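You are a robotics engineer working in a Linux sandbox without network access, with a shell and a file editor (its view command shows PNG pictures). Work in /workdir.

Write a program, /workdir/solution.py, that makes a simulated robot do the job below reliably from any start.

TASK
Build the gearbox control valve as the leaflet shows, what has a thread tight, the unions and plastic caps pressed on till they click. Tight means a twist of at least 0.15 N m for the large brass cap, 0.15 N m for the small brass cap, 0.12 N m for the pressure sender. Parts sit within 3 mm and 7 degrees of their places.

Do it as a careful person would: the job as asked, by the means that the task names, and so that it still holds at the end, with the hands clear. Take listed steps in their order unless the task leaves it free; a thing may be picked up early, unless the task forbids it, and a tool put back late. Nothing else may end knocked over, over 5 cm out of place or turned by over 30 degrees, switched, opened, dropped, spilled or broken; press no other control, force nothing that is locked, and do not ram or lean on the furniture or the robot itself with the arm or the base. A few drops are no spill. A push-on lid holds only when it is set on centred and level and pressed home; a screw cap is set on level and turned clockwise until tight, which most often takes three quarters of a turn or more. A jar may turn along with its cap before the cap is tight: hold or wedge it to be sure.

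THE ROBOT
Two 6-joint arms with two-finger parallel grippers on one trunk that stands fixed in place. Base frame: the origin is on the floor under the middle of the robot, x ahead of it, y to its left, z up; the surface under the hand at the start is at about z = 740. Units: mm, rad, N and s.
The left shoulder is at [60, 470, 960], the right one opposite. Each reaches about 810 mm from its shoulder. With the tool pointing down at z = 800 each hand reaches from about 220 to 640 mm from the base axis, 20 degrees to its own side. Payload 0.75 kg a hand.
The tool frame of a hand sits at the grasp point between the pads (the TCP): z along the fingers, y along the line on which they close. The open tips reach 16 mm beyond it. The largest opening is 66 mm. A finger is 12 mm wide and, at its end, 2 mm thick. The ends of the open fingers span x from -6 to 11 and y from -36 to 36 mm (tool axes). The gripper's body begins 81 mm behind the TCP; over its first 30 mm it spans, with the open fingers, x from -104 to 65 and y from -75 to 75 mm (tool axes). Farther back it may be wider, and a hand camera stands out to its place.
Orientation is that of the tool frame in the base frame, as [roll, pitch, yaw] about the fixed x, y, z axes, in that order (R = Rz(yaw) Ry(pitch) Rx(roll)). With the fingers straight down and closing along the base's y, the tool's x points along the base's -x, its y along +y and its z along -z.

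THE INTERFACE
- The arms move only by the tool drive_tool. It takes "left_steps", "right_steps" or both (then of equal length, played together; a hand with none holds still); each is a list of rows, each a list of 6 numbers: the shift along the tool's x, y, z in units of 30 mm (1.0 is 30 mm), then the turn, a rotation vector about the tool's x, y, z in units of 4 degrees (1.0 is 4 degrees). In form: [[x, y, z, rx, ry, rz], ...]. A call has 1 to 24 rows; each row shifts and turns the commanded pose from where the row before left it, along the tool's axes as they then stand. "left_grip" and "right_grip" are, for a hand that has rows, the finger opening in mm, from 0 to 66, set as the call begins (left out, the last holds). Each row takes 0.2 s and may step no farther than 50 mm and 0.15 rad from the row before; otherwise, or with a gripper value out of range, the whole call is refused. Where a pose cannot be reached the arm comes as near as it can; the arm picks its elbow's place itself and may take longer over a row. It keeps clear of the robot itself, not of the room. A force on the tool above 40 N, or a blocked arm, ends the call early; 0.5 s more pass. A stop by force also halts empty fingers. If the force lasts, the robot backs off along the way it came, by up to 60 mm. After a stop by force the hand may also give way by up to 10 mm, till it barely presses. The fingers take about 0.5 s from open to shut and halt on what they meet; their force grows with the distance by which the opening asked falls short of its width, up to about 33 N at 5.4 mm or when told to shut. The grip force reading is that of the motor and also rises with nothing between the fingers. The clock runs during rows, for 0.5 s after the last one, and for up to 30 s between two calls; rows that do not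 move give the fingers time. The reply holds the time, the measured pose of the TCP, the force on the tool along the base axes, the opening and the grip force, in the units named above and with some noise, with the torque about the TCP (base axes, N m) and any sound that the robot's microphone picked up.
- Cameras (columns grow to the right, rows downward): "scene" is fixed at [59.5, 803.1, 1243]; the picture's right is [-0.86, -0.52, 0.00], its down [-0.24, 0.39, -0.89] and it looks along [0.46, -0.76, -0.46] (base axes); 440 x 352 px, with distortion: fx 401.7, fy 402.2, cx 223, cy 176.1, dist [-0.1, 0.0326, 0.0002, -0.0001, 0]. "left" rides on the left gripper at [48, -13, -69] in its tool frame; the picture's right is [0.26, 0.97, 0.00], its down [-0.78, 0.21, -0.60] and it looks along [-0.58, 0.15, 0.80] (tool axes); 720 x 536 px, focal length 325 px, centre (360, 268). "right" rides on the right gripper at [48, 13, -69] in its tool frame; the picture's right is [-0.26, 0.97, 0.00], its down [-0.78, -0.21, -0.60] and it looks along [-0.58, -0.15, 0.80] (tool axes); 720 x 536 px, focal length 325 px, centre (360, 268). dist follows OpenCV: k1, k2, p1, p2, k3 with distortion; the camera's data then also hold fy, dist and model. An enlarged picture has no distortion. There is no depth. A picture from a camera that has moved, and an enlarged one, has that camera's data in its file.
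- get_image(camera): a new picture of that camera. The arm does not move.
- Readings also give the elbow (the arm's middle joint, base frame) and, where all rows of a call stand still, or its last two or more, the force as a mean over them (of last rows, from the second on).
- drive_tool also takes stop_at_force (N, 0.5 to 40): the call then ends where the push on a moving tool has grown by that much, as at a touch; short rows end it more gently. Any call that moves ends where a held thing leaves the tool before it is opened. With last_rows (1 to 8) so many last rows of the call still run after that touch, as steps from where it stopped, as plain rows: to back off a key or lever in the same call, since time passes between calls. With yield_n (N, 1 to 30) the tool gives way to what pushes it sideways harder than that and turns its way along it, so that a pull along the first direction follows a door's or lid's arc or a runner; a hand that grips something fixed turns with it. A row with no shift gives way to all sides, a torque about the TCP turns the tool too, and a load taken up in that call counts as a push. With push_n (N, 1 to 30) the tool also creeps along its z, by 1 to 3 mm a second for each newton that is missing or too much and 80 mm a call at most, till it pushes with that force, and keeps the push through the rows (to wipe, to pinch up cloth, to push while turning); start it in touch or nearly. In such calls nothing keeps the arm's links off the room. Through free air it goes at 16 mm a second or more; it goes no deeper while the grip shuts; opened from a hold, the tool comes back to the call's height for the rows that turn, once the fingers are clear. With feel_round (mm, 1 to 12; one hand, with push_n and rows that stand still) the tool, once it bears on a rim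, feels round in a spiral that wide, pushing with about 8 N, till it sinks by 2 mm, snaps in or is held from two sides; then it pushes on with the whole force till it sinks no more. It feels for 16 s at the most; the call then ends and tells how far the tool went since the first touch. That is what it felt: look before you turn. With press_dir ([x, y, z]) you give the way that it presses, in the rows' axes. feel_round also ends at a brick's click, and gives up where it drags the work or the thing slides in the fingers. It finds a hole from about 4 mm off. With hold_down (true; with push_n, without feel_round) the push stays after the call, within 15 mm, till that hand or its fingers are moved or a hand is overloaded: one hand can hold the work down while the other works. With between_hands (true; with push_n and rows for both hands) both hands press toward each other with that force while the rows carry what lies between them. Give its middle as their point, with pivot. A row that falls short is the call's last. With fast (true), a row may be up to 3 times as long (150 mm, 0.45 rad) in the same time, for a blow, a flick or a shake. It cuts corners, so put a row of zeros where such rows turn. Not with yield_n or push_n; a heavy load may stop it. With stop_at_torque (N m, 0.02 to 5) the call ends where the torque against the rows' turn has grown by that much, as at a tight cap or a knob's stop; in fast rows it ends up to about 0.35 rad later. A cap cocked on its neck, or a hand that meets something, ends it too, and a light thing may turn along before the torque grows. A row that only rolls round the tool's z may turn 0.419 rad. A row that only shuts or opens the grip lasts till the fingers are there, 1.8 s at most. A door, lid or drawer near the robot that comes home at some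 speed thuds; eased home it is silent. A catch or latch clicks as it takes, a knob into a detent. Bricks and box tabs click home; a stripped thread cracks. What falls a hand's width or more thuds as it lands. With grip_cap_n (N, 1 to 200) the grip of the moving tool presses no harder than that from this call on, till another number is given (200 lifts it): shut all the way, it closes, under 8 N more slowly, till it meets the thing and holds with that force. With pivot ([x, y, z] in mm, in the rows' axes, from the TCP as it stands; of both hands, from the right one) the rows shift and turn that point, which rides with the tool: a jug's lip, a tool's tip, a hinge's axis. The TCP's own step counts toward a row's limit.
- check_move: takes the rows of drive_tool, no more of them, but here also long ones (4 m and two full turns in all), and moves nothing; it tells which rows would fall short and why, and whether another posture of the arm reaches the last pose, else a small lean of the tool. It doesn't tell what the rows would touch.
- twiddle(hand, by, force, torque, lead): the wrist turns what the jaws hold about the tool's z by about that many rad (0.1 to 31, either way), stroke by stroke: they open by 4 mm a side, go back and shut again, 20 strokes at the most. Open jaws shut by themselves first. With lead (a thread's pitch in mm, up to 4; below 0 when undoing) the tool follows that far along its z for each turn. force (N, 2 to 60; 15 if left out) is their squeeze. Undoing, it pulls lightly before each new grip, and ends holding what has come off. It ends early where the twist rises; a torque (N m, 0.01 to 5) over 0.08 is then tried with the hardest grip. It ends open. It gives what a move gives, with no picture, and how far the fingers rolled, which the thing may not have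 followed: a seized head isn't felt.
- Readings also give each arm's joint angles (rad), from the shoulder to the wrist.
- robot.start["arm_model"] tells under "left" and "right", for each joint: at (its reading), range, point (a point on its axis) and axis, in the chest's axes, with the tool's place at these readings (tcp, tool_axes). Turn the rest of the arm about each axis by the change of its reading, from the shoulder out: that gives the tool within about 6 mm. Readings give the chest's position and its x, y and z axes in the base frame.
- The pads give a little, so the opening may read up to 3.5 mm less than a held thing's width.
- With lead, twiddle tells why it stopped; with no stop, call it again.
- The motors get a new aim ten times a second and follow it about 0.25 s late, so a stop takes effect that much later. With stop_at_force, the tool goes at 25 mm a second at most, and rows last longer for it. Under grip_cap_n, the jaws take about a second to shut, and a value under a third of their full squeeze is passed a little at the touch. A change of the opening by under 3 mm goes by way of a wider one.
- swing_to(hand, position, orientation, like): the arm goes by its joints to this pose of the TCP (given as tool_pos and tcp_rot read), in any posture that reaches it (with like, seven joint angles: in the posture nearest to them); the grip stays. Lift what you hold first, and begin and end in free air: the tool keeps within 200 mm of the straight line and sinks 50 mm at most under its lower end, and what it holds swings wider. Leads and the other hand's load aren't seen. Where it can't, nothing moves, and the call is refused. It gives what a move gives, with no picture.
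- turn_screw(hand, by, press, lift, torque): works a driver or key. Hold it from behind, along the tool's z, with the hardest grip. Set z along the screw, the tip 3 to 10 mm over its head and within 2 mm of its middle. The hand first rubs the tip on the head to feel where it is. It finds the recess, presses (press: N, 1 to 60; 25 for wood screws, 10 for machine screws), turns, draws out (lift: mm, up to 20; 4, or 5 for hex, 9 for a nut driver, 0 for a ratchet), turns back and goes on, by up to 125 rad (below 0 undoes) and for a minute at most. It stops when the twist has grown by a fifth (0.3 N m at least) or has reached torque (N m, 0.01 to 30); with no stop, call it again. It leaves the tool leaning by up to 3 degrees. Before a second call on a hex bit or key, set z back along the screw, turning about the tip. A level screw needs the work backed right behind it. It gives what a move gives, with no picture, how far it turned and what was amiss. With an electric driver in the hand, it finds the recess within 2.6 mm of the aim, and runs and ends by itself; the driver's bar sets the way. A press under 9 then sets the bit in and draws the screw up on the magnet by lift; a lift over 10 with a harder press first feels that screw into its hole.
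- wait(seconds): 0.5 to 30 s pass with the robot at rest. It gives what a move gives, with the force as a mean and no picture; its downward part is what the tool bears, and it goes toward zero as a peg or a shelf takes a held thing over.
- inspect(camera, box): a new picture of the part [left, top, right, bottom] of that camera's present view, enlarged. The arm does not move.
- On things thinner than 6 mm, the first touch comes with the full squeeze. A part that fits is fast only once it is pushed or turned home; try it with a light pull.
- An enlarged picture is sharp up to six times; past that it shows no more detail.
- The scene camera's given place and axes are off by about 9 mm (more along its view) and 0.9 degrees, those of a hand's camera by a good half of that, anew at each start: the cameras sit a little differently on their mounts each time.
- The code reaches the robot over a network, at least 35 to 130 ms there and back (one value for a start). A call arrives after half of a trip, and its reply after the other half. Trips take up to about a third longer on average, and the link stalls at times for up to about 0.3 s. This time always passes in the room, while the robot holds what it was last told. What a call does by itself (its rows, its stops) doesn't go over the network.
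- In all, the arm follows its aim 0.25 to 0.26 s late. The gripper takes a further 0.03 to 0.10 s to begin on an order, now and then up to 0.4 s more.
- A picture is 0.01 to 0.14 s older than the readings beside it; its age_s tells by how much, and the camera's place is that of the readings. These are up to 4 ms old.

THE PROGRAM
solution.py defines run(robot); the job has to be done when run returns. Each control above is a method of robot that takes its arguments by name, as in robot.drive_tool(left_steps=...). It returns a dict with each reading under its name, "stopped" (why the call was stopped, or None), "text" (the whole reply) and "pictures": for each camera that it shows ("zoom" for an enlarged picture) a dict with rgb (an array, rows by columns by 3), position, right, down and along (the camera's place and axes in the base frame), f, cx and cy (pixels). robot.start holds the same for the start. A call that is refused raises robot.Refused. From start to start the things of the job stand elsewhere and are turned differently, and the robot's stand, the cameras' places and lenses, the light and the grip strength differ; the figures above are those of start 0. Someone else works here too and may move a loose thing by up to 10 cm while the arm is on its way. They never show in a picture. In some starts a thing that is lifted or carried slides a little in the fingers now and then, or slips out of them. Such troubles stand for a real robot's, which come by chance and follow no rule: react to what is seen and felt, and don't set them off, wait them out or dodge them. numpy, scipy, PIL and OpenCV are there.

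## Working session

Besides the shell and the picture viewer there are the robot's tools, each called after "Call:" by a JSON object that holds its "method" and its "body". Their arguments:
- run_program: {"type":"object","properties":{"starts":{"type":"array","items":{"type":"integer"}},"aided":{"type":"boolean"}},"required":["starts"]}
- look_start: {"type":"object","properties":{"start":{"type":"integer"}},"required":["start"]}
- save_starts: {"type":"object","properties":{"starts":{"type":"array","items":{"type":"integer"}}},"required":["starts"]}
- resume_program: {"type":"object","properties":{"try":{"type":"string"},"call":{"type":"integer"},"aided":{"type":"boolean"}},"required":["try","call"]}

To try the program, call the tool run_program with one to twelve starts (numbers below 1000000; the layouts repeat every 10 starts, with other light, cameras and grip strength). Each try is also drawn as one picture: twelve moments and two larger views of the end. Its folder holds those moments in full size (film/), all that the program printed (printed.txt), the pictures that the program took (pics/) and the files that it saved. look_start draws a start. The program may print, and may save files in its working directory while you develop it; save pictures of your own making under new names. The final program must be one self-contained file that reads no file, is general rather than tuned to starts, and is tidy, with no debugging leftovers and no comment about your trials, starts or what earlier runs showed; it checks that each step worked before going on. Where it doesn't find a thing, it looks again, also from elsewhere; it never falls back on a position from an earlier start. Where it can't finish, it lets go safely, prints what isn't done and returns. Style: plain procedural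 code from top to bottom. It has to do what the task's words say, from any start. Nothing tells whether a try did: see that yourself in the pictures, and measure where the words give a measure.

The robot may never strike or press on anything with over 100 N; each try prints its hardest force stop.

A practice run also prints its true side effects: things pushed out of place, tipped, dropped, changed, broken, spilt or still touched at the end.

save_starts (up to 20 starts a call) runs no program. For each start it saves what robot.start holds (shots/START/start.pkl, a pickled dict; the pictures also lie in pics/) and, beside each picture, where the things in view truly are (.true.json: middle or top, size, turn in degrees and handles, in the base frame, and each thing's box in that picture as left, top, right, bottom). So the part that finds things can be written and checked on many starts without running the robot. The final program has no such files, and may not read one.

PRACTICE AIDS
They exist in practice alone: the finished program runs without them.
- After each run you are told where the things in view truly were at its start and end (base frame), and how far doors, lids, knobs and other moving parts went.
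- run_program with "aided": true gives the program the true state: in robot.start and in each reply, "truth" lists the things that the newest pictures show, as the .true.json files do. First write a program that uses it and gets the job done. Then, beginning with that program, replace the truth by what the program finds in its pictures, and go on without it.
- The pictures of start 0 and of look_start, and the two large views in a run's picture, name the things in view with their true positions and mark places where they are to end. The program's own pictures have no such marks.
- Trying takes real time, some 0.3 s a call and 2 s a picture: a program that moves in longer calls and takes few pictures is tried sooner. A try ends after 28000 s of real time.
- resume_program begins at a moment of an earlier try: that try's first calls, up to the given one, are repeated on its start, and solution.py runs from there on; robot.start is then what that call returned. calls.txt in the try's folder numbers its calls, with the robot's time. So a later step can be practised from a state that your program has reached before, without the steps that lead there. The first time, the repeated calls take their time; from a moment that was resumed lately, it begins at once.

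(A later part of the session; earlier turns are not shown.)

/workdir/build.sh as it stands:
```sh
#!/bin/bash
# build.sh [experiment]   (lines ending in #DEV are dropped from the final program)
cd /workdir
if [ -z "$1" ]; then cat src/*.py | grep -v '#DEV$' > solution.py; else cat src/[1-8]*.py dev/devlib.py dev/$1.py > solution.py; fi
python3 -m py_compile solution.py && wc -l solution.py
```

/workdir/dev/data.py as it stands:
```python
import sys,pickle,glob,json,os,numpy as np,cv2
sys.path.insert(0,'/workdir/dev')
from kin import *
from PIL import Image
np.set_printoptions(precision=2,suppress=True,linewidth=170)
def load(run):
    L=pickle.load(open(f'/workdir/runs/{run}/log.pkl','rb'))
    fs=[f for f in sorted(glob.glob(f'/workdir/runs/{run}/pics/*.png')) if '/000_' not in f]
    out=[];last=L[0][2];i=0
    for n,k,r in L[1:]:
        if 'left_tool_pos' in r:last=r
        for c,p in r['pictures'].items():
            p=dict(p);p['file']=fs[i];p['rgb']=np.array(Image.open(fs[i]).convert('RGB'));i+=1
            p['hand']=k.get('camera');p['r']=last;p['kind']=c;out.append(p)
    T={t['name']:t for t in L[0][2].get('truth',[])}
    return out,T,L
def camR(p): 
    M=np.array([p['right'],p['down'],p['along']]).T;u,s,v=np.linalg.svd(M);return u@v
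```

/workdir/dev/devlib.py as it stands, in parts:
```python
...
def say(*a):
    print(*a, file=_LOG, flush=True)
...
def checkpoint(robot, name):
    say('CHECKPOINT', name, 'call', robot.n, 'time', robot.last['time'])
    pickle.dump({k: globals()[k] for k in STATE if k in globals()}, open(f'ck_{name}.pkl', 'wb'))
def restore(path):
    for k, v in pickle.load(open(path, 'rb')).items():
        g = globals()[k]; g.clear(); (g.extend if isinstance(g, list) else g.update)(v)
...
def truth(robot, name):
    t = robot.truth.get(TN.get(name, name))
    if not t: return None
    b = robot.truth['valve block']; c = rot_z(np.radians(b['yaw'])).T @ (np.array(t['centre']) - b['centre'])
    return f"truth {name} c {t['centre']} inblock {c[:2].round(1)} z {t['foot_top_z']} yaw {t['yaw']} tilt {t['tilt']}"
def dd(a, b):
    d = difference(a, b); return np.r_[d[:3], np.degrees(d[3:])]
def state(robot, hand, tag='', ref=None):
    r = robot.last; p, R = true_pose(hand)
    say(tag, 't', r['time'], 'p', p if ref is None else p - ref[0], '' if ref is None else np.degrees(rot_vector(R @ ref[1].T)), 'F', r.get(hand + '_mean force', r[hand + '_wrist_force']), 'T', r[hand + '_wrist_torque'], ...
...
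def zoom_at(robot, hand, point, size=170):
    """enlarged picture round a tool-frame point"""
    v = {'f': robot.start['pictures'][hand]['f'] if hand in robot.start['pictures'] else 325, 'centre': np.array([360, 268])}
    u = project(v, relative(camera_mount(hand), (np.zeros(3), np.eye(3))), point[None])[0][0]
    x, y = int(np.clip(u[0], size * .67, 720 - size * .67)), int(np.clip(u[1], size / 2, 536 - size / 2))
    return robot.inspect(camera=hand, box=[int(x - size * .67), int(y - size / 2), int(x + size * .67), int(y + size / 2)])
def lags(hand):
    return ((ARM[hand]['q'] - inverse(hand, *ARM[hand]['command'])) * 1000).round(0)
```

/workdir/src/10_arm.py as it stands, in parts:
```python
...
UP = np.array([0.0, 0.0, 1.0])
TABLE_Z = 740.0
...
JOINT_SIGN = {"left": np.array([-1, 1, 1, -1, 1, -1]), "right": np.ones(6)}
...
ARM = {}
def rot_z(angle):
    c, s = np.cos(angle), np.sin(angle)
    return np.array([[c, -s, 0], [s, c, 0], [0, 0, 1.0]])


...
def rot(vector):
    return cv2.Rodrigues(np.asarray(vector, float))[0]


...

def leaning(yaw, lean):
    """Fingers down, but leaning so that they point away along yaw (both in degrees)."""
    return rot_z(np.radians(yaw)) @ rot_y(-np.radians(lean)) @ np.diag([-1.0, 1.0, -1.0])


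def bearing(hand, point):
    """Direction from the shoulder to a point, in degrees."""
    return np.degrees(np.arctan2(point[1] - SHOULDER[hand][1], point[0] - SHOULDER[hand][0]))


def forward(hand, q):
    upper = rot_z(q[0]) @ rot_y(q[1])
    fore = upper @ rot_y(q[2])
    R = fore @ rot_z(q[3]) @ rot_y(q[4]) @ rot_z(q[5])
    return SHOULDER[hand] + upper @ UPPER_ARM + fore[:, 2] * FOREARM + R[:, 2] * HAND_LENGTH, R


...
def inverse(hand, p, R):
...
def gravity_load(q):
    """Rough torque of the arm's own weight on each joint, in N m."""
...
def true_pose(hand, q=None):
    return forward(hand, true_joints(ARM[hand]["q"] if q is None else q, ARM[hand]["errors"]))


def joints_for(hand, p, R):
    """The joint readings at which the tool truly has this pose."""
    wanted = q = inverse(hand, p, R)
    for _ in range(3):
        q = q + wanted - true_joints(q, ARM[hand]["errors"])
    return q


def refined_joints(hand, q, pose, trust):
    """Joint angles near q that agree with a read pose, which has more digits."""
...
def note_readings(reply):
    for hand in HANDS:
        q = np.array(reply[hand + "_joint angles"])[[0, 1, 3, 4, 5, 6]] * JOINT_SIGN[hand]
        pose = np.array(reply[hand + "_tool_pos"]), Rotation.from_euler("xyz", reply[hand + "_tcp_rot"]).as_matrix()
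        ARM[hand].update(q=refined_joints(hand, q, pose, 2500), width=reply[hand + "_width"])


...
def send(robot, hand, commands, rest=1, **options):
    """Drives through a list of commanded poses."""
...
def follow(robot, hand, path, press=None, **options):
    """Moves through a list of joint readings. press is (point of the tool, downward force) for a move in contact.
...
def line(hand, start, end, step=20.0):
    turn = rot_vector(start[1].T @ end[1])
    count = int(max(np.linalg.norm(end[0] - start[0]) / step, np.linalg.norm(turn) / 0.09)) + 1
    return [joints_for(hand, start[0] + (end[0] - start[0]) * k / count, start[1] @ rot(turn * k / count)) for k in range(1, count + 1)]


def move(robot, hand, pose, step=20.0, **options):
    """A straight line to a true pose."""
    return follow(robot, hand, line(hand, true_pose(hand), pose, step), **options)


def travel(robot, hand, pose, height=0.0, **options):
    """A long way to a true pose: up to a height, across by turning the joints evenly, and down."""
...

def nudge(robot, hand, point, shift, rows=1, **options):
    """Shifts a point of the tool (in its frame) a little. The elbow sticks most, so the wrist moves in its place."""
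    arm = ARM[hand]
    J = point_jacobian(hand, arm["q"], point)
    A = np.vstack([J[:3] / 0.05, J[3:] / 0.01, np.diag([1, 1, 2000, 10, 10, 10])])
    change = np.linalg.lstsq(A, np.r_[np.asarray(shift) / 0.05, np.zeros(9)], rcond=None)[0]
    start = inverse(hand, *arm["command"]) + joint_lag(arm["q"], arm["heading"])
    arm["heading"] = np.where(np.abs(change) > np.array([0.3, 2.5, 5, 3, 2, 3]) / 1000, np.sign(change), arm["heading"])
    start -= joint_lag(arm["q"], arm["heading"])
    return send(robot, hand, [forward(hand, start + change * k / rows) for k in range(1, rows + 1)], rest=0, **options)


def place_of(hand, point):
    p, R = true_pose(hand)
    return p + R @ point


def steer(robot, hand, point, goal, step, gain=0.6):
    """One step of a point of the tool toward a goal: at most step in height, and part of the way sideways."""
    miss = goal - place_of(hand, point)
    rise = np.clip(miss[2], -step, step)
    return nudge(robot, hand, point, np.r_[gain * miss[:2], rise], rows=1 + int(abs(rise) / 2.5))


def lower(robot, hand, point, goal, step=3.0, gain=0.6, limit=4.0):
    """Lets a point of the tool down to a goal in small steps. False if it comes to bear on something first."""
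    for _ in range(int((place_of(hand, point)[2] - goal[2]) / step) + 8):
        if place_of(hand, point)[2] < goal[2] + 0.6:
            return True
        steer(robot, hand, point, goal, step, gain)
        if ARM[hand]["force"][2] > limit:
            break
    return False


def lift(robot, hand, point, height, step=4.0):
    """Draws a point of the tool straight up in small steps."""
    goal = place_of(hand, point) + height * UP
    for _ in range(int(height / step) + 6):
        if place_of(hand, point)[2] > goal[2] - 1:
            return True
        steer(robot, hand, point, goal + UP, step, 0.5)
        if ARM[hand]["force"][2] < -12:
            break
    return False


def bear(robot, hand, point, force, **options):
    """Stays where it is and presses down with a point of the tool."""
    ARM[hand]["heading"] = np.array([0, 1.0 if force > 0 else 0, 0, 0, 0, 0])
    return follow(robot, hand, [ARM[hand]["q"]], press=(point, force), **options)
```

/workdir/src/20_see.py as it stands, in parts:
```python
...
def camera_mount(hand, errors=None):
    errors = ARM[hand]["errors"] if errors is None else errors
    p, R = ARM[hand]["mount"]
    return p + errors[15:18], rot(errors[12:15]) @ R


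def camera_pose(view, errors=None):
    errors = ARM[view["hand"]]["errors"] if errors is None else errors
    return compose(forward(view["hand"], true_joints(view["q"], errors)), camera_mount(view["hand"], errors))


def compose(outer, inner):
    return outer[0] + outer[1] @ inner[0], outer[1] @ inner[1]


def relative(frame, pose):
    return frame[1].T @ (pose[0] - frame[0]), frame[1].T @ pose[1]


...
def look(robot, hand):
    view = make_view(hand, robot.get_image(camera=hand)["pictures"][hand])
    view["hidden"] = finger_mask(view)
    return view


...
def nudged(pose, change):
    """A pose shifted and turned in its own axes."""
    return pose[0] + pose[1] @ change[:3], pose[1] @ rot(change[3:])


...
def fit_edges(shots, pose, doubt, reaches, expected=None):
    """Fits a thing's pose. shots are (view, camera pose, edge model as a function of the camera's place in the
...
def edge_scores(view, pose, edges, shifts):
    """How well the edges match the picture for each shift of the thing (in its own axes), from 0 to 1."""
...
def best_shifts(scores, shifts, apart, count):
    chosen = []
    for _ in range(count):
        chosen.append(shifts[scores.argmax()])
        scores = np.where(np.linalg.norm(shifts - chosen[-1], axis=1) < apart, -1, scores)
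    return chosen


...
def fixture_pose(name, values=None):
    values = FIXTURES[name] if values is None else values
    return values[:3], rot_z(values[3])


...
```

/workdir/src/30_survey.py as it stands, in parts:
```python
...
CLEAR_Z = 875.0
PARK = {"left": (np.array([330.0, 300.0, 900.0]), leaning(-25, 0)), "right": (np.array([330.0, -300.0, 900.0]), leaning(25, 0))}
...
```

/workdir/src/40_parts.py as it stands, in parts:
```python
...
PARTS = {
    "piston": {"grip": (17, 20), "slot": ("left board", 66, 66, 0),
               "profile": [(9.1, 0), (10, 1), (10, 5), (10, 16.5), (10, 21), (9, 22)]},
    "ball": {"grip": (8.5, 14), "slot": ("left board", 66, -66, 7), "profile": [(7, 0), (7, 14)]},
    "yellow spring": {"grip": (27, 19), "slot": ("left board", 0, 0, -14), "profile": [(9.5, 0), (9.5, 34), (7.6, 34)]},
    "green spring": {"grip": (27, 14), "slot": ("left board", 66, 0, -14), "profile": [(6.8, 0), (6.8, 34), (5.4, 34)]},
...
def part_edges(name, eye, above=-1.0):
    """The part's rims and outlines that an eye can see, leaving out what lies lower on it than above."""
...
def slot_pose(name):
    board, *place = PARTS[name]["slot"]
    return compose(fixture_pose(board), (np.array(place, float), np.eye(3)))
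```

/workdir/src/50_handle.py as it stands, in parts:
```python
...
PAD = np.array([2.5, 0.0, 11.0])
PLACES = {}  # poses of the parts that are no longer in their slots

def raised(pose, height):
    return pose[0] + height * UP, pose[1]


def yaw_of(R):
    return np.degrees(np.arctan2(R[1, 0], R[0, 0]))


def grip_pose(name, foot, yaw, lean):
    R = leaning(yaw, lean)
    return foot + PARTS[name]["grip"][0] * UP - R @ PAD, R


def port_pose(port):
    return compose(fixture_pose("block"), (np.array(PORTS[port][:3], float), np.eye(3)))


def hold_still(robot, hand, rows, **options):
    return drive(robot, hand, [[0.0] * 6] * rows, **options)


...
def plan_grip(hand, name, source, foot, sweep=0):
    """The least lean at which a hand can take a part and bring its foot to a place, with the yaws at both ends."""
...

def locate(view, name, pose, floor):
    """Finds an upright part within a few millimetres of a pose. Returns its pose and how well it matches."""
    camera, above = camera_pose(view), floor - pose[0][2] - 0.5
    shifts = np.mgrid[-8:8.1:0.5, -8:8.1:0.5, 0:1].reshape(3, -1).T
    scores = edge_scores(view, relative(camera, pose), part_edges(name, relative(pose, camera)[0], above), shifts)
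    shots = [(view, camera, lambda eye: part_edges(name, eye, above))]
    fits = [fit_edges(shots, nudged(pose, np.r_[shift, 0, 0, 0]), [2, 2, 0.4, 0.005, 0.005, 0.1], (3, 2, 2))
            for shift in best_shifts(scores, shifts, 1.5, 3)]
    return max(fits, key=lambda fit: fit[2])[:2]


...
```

```bash
cd /workdir/dev && cat > an10.py <<'EOF'
from off import *
import matplotlib
def lagdata(runs,hand):
    out=[];cmd=None
    for run,upto in runs:
        L=pickle.load(open(f'/workdir/runs/{run}/log.pkl','rb'))
        if cmd is None:cmd=forward(hand,np.array(L[0][2]['arm_model'][hand]['at'])[[0,1,3,4,5,6]]*JOINT_SIGN[hand])
        for n,k,r in L[1:upto]:
            if n!='drive_tool' or hand+'_steps' not in k:continue
            p,R=cmd;qs=[inverse(hand,p,R)]
            for row in k[hand+'_steps']:
                p=p+R@np.array(row[:3])*30;R=R@rot(np.radians(4*np.array(row[3:])));qs.append(inverse(hand,p,R))
            cmd=p,R;q=r['_arm'][hand]['q'] if 0 else refined_joints(hand,np.array(r[hand+'_joint angles'])[[0,1,3,4,5,6]]*JOINT_SIGN[hand],(np.array(r[hand+'_tool_pos']),Rotation.from_euler('xyz',r[hand+'_tcp_rot']).as_matrix()),2500)
            out.append((q,qs[-1],r['_arm'][hand]['heading'],len(qs)-1))
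    return out
if __name__=='__main__':
  for runs in([('011_start8',47),('018_start8',None)],[('011_start8',47),('017_start8',None)]):
    D=lagdata(runs,'left');Q=np.array([d[0] for d in D]);C=np.array([d[1] for d in D]);lag=(Q-C)*1000
    for a in range(0,len(D),40):print(a,lag[a:a+40].mean(0).round(1),lag[a:a+40].std(0).round(1))
    dq=np.diff(Q,axis=0)*1000;load=np.array([gravity_load(q) for q in Q])[1:]
    for j in range(6):
        for s in(1,-1):
            m=dq[:,j]*s>8
            if m.sum()>3:print('J',j+1,s,m.sum(),lag[1:][m,j].mean().round(1),lag[1:][m,j].std().round(1),'load',load[m,j].mean().round(1))
EOF
sed -i '/import matplotlib/d' an10.py; python3 an10.py
```

```text
0 [ 1.1  7.1 -1.3  2.2  4.6  1.8] [ 2.6 18.1 10.3  4.9  6.5  6.1]
40 [ 1.7  2.5 -1.5  4.7  4.9  1.7] [ 2.  16.3 12.6  4.5  7.6  4.5]
80 [ 1.  -1.8  5.3  5.8  1.9 -0.2] [ 1.8 14.4  8.8  3.3  5.2  3.1]
120 [  0.9  40.  -16.9   3.8  11.8   3.1] [ 2.  10.3 12.2  2.8  7.6  4.4]
160 [1.8 7.8 0.5 1.3 4.2 4.6] [ 2.4 21.2 10.4  2.9  6.2  4. ]
200 [ 1.7 -3.   8.   3.5  0.5  2.7] [ 2.4 15.4  7.2  3.   3.6  3.2]
240 [ 0.9 14.4 -0.3  4.2  2.9  0.6] [ 2.1 21.7 10.4  3.2  4.6  4.6]
280 [ 2.4 30.2 -6.8  2.7  4.   3.5] [ 2.  14.4  9.8  2.5  6.5  4.6]
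J 1 1 31 -1.1 1.5 load 0.0
J 1 -1 30 3.1 1.7 load 0.0
J 2 1 115 -5.6 6.6 load 9.0
J 2 -1 67 37.6 8.4 load 8.7
J 3 1 93 -10.7 7.6 load 3.9
J 3 -1 116 5.5 12.4 load 3.9
J 4 1 27 2.6 3.7 load -0.1
J 4 -1 25 5.1 5.3 load -0.0
J 5 1 45 3.2 10.3 load 0.3
J 5 -1 105 6.1 5.9 load 0.3
J 6 1 28 -1.8 5.0 load 0.0
J 6 -1 44 4.1 4.1 load 0.0
0 [  1.2   8.6 -10.5   2.7   8.    1.4] [ 2.4 15.2 11.4  5.5  8.3  5.8]
40 [  1.5  26.2 -16.2   3.8   9.    1.9] [ 2.1 20.1  9.9  2.8  6.7  2.7]
80 [  0.5  23.6 -17.3   3.    9.6   2.2] [ 2.2 18.1  8.2  4.8  6.7  4.6]
120 [ -1.   28.3 -29.7   3.9  18.3   0.9] [ 2.  15.9 13.8  2.8  7.9  3.5]
160 [ -0.9  14.3 -28.5   6.8  14.7  -0.9] [ 2.6 14.  10.3  3.3  7.9  3.9]
200 [ -0.2   8.  -17.2   6.6  11.3  -2.2] [ 1.3 11.5  9.5  4.6  5.2  4.5]
240 [ -0.6  12.  -25.9   6.6  13.3  -2.9] [ 2.1 14.2  7.2  5.7  5.5  6. ]
280 [ -1.9  10.6 -20.9   6.2  10.9  -3.5] [ 1.6 13.6  8.2  3.7  4.8  3.8]
320 [ -1.6  11.4 -23.5   6.5  11.8  -4.4] [ 2.2 15.2  6.9  5.2  5.   5.5]
360 [ -3.1   9.1 -23.7  10.5  12.3  -7.8] [ 1.8 11.8  7.3  3.3  6.1  3.3]
J 1 1 32 -2.6 2.1 load 0.0
J 1 -1 38 1.4 2.3 load 0.0
J 2 1 52 5.6 9.2 load 9.3
J 2 -1 43 44.8 11.1 load 8.8
J 3 1 89 -21.5 10.1 load 4.0
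J 3 -1 43 -10.9 18.8 load 4.0
J 4 1 51 4.6 4.4 load -0.1
J 4 -1 46 7.6 5.3 load -0.0
J 5 1 53 8.4 10.1 load 0.4
J 5 -1 102 12.2 6.7 load 0.4
J 6 1 38 -6.3 5.7 load 0.0
J 6 -1 49 1.3 4.9 load 0.0
```

```bash
cd /workdir
python3 - <<'EOF'
s=open('src/10_arm.py').read()
a=s.index('def nudge(')
s=s[:a]+'''def place_of(hand, point):
    p, R = true_pose(hand)
    return p + R @ point


def arm_axes(hand, point):
    """Columns: away from the shoulder, across the arm, up."""
    return rot_z(np.radians(bearing(hand, point)))


def steer(robot, hand, point, goal, step, slope=0.0):
    """One step of a point of the tool up or down, toward a line that rises from a goal and leans outward by slope.
    The step is a pure shift, since every small turn of the tool upsets its place by a millimetre."""
    arm, axes = ARM[hand], arm_axes(hand, goal)
    out, across, height = axes.T @ (place_of(hand, point) - goal)
    sideways = -0.6 * across
    if abs(across) > 0.4 and np.sign(sideways) != arm["heading"][0]:
        arm["heading"][0] = np.sign(sideways)
        sideways += 1.4 * np.sign(sideways)
    outward = slope * step - (0.5 if slope else 0.15) * (out - slope * height)
    p, R = arm["command"]
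    rows = 1 + int(abs(step) / 3)
    send(robot, hand, [(p + axes @ [outward, sideways, step] * k / rows, R) for k in range(1, rows + 1)], rest=0)


def lower(robot, hand, point, goal, step=2.2, slope=0.0):
    """Lets a point of the tool down to a goal in small steps. False if it comes to bear on something first."""
    for _ in range(int((place_of(hand, point)[2] - goal[2]) / step) + 6):
        height = place_of(hand, point)[2] - goal[2]
        if height < 0.7:
            return True
        steer(robot, hand, point, goal, -min(step, height + 0.3), slope)
        say('   lower', arm_axes(hand, goal).T @ (place_of(hand, point) - goal), ARM[hand]['force'][2]) #DEV
        if ARM[hand]["force"][2] > 4:
            break
    return False


def lift(robot, hand, point, height):
    """Draws a point of the tool straight up in small steps. False if it is held back."""
    start = place_of(hand, point)
    ARM[hand]["heading"] = np.array([0, -1.0, 0, 0, 0, 0])
    follow(robot, hand, [joints_for(hand, *raised(true_pose(hand), 3))], press=(point, 0), rest=0)
    for _ in range(int(height / 4) + 6):
        say('   lift', arm_axes(hand, start).T @ (place_of(hand, point) - start), ARM[hand]['force'][2]) #DEV
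        if place_of(hand, point)[2] > start[2] + height:
            return True
        if ARM[hand]["force"][2] < -12:
            break
        steer(robot, hand, point, start, 4.0)
    return False


def bear(robot, hand, point, force):
    """Stays where it is and presses down with a point of the tool."""
    ARM[hand]["heading"] = np.array([0, np.sign(force), 0, 0, 0, 0])
    return follow(robot, hand, [ARM[hand]["q"]], press=(point, force), rest=1)


def sink(robot, hand, point, depth, force):
    """Presses a point of the tool down, with no more than a force, till it is as low as depth. False if it bears before."""
    push, resting = 1.0, 0
    for _ in range(25):
        height = place_of(hand, point)[2] - depth
        if height < 0.7 or resting == 2:
            break
        bear(robot, hand, point, push)
        felt, fallen = ARM[hand]["force"][2] - 2, height + depth - place_of(hand, point)[2]
        say('   sink %.1f push %.1f felt %.1f' % (height - fallen, push, felt), place_of(hand, point)[:2], lags(hand)) #DEV
        resting = resting + 1 if fallen < 0.3 and felt > force - 1 else 0
        push += np.clip(0.8 * (force - felt), -4, 1.5 + force / 6) if fallen < 1 else 0.4 * (min(3, height - fallen) - fallen)
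    return height < 0.7
'''
s=s.replace('''def leaning(''','''def raised(pose, height):
    return pose[0] + height * UP, pose[1]


def leaning(''')
open('src/10_arm.py','w').write(s)

s=open('src/50_handle.py').read()
s=s.replace('''def raised(pose, height):
    return pose[0] + height * UP, pose[1]


''','')
a=s.index('def locate(')
s=s[:a]+'''def part_shot(view, name, above):
    return view, camera_pose(view), lambda eye: part_edges(name, eye, above)


def locate(view, name, pose, above):
    """Finds an upright part within a few millimetres of a pose. Returns its pose and how well it matches."""
    camera = camera_pose(view)
    shifts = np.mgrid[-8:8.1:0.5, -8:8.1:0.5, 0:1].reshape(3, -1).T
    scores = edge_scores(view, relative(camera, pose), part_edges(name, relative(pose, camera)[0], above), shifts)
    fits = [fit_edges([part_shot(view, name, above)], nudged(pose, np.r_[shift, 0, 0, 0]), [2, 2, 0.5, 0.005, 0.005, 0.1], (3, 2, 2))
            for shift in best_shifts(scores, shifts, 1.5, 3)]
    return max(fits, key=lambda fit: fit[2])[:2]


def find_in_hand(view, name, held):
    camera = camera_mount(view["hand"])
    return fit_edges([(view, camera, lambda eye: part_edges(name, eye))], held, [1, 1, 1, 0.01, 0.01, 0.05], (5, 3, 2))[:2]


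def take(robot, hand, name, pose, floor, yaw, lean):
    """Picks up an upright part. Returns its pose in the tool's frame."""
    (height, width), above = PARTS[name]["grip"], floor - pose[0][2] - 0.5
    travel(robot, hand, raised(grip_pose(name, pose[0], yaw, lean), 35), CLEAR_Z, grip=width + 18, rest=2)
    far = look(robot, hand)
    seen, share = locate(far, name, pose, above)
    say(name, 'seen', dd(pose, seen), share) #DEV
    grip = grip_pose(name, seen[0], yaw, lean)
    move(robot, hand, raised(grip, 18), step=9)
    move(robot, hand, raised(grip, 6), step=6)
    lower(robot, hand, PAD, seen[0] + height * UP)
    state(robot, hand, 'down', grip) #DEV
    shots = [part_shot(view, name, above) for view in (far, look(robot, hand))]
    first = seen #DEV
    seen, share = fit_edges(shots, seen, [2, 2, 1, 0.003, 0.003, 0.1], (4, 3, 2))[:2]
    say(name, 'seen twice', dd(first, seen), share) #DEV
    hold_still(robot, hand, 4, grip=0)
    state(robot, hand, 'shut', grip) #DEV
    held = relative(true_pose(hand), seen)
    held[0][1] -= (held[0] + height * held[1][:, 2])[1]
    lift(robot, hand, held[0], above + 3)
    return held


def holding_pose(held, foot, yaw):
    """The tool's pose that brings the held part upright with its foot at a place."""
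    axis = held[1][:, 2]
    R = leaning(yaw, np.degrees(np.arctan2(-axis[0], -axis[2])))
    R = rot(np.cross(R @ axis, UP)) @ R
    return foot - R @ held[0], R


def let_go(robot, hand, name, held):
    bear(robot, hand, held[0], 0)
    state(robot, hand, 'relaxed') #DEV
    hold_still(robot, hand, 3, grip=PARTS[name]["grip"][1] + 12)
    state(robot, hand, 'open') #DEV


def stand_on_table(robot, hand, name, held, foot, yaw):
    travel(robot, hand, holding_pose(held, foot + 22 * UP, yaw), CLEAR_Z, rest=2)
    move(robot, hand, holding_pose(held, foot + 8 * UP, yaw), step=7)
    lower(robot, hand, held[0], foot - 5 * UP)
    pose = compose(true_pose(hand), held)
    say('stood', pose[0] - foot, ARM[hand]['force']) #DEV
    let_go(robot, hand, name, held)
    lift(robot, hand, PAD, 10)
    return np.r_[pose[0][:2], TABLE_Z], rot_z(np.radians(yaw_of(pose[1])))


def enter(robot, hand, held, mouth, yaw, slope):
    """Brings the held part's foot into or over a mouth, trying round it till it goes. True if it did."""
    axes = arm_axes(hand, mouth)
    for offset in ((0, 0), (0, 0), (-1.3, 0), (1.3, 0), (0, 1.3), (0, -1.3), (-1.8, 1.8), (1.8, -1.8), (1.8, 1.8), (-1.8, -1.8)):
        goal = mouth + axes[:, :2] @ offset
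        for height in (19, 8):
            move(robot, hand, holding_pose(held, goal + axes @ [slope * height, 0, height], yaw), step=7)
        lower(robot, hand, held[0], goal, slope=slope)
        at = axes.T @ (place_of(hand, held[0]) - mouth) #DEV
        if sink(robot, hand, held[0], mouth[2] - 3, 3):
            say('entered from', at, 'to', axes.T @ (place_of(hand, held[0]) - mouth)) #DEV
            return True
        say('blocked from', at, 'at', axes.T @ (place_of(hand, held[0]) - mouth)) #DEV
        lift(robot, hand, held[0], 2)
    return False
'''
open('src/50_handle.py','w').write(s)
EOF
cat > dev/e9.py <<'EOF'
def hand_over(robot, name, mouth, sweep):
    src = slot_pose(name); best = []
    for y in range(-40, -221, -30):
        spot = np.array([330., y, TABLE_Z])
        a = plan_grip('right', name, src, spot); 
        b = plan_grip('left', name, (spot, rot_z(np.radians(bearing('left', spot)))), mouth, sweep)
        best.append((a[0] + b[0], b[1] + a[1] / 10, y, a, b))
    _, _, y, a, b = min(best); spot = np.array([330., y, TABLE_Z]); say('plan', name, y, np.array(a), np.array(b))
    held = take(robot, 'right', name, src, 758, a[2], a[1]); say('held', held[0])
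    move(robot, 'right', raised(true_pose('right'), 40))
    f = find_in_hand(look(robot, 'right'), name, held); say('in hand', dd(held, f[0]), f[1], truth(robot, name)); zoom_at(robot, 'right', held[0] + held[1][:, 2] * 14)
    pose = stand_on_table(robot, 'right', name, held, spot, a[3])
    travel(robot, 'right', PARK['right'], CLEAR_Z)
    b = plan_grip('left', name, pose, mouth, sweep); say('left plan', np.array(b))
    held = take(robot, 'left', name, pose, TABLE_Z, b[2], b[1]); say('held', held[0], truth(robot, name))
    return held, b[3]
def over(robot, name, held, mouth, yaw, height=28):
    h = 'left'
    travel(robot, h, holding_pose(held, mouth + height * UP + arm_axes(h, mouth)[:, 0] * 10, yaw), CLEAR_Z + 10, rest=2)
    v = look(robot, h); f = find_in_hand(v, name, held); say('in hand', dd(held, f[0]), f[1], truth(robot, name)); zoom_at(robot, h, held[0] + held[1][:, 2] * 8)
    b = fit_edges([(v, camera_pose(v), block_edges)], fixture_pose('block'), [1, 1, 1, .005, .005, .005], (5, 3, 2))
    m = compose(b[0], relative(fixture_pose('block'), (mouth, np.eye(3))))[0]; say('block seen', m - mouth, b[1:3])
    return f[0], m
def main(robot):
    restore('/workdir/runs/011_start8/ck_survey.pkl'); note_readings(robot.start)
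    name = 'large brass cap'; h = 'left'; mouth = port_pose('large')[0]
    held, yaw = hand_over(robot, name, mouth, 30)
    held, mouth = over(robot, name, held, mouth, yaw + 30)
    def st(tag):
        r = robot.last; P = compose(true_pose(h), held)
        say(tag, P[0] - mouth, 'tilt', np.degrees(P[1][:2, 2]), 'yaw %.1f' % yaw_of(P[1]), 'lag', lags(h), 'Fz', r[h + '_wrist_force'][2], 'T', r[h + '_wrist_torque'], r[h + '_width'])
    enter(robot, h, held, mouth, yaw + 30, 0); sink(robot, h, held[0], 780, 4)
    look(robot, h); say(truth(robot, name))
    PLACES['held'] = held; checkpoint(robot, 'cap')
    centre = place_of(h, held[0]); tight = False
    for stroke in range(14):
        for k in range(1, 9):
            centre[2] = place_of(h, held[0])[2]
            follow(robot, h, line(h, true_pose(h), holding_pose(held, centre, yaw + 30 - 7.5 * k)), press=(held[0], 4), rest=0)
            if stroke < 1 or k % 4 == 0 or abs(ARM[h]['torque'][2]) > .15: st('turn')
            if abs(ARM[h]['torque'][2]) > 0.35: tight = True; break
        look(robot, h); say(truth(robot, name))
        if tight: break
        let_go(robot, h, name, held)
        centre[2] = place_of(h, held[0])[2]
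        follow(robot, h, [joints_for(h, *holding_pose(held, centre, yaw + a)) for a in range(-24, 31, 6)], grip=48)
        hold_still(robot, h, 4, grip=0); st('regrip')
    for j in range(10):
        follow(robot, h, [joints_for(h, *holding_pose(held, centre, yaw + 30 - 7.5 * k - 2 * j))], press=(held[0], 4), rest=1); st('more')
    let_go(robot, h, name, held); look(robot, h); say(truth(robot, name))
EOF
./build.sh e9
```

```text
1085 solution.py
```

Call:
{"method": "resume_program", "body": {"try": "011_start8", "call": 46, "aided": true}}

```text
start 8: the program ran to its end; ended at 588 s after 428 calls; force stops 0; side effects: none; picture: runs/019_start8/film.png
truly, at the start (base frame, mm): valve block middle [582.0, 89.0, 774.0], turned -101.0 degrees; selector spool middle [576.0, 439.0, 774.0], turned -92.0 degrees; red selector lever middle [482.0, 442.0, 764.0], turned -92.0 degrees; bronze piston middle [571.0, 307.0, 769.0], turned -92.0 degrees; steel ball middle [440.0, 311.0, 772.0], turned -92.0 degrees; yellow spring middle [508.0, 375.0, 761.0], turned -92.0 degrees; green spring middle [505.0, 309.0, 761.0], turned -92.0 degrees; oil strainer middle [442.0, 377.0, 772.0], turned -92.0 degrees; large brass cap middle [591.0, -93.0, 770.0], turned -91.0 degrees; small brass cap middle [590.0, -159.0, 770.0], turned -91.0 degrees; pressure sender middle [590.0, -225.0, 768.0], turned -91.0 degrees; brass inlet union middle [525.0, -93.0, 765.0], turned -91.0 degrees; steel outlet union middle [524.0, -159.0, 765.0], turned -91.0 degrees; yellow dust cap middle [459.0, -92.0, 767.0], turned -91.0 degrees; blue dust cap middle [458.0, -158.0, 767.0], turned -91.0 degrees; black lever cap middle [574.0, 373.0, 766.0], turned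 -92.0 degrees
truly, at the end (base frame, mm): valve block middle [581.0, 91.0, 774.0], turned -99.0 degrees; selector spool middle [576.0, 439.0, 774.0], turned -92.0 degrees; red selector lever middle [482.0, 442.0, 764.0], turned -92.0 degrees; bronze piston middle [571.0, 307.0, 769.0], turned -92.0 degrees; steel ball middle [440.0, 311.0, 772.0], turned -92.0 degrees; yellow spring middle [508.0, 375.0, 761.0], turned -92.0 degrees; green spring middle [505.0, 309.0, 761.0], turned -92.0 degrees; oil strainer middle [442.0, 377.0, 772.0], turned -92.0 degrees; large brass cap middle [606.0, 113.0, 810.0], turned -141.0 degrees; small brass cap middle [590.0, -159.0, 770.0], turned -91.0 degrees; pressure sender middle [590.0, -225.0, 768.0], turned -91.0 degrees; brass inlet union middle [525.0, -93.0, 765.0], turned -91.0 degrees; steel outlet union middle [524.0, -159.0, 765.0], turned -91.0 degrees; blue dust cap middle [458.0, -158.0, 767.0], turned -91.0 degrees; black lever cap middle [574.0, 373.0, 766.0], turned -92.0 degrees; leaflet middle [812.0, 48.0, 873.0], turned -88.0 degrees
```

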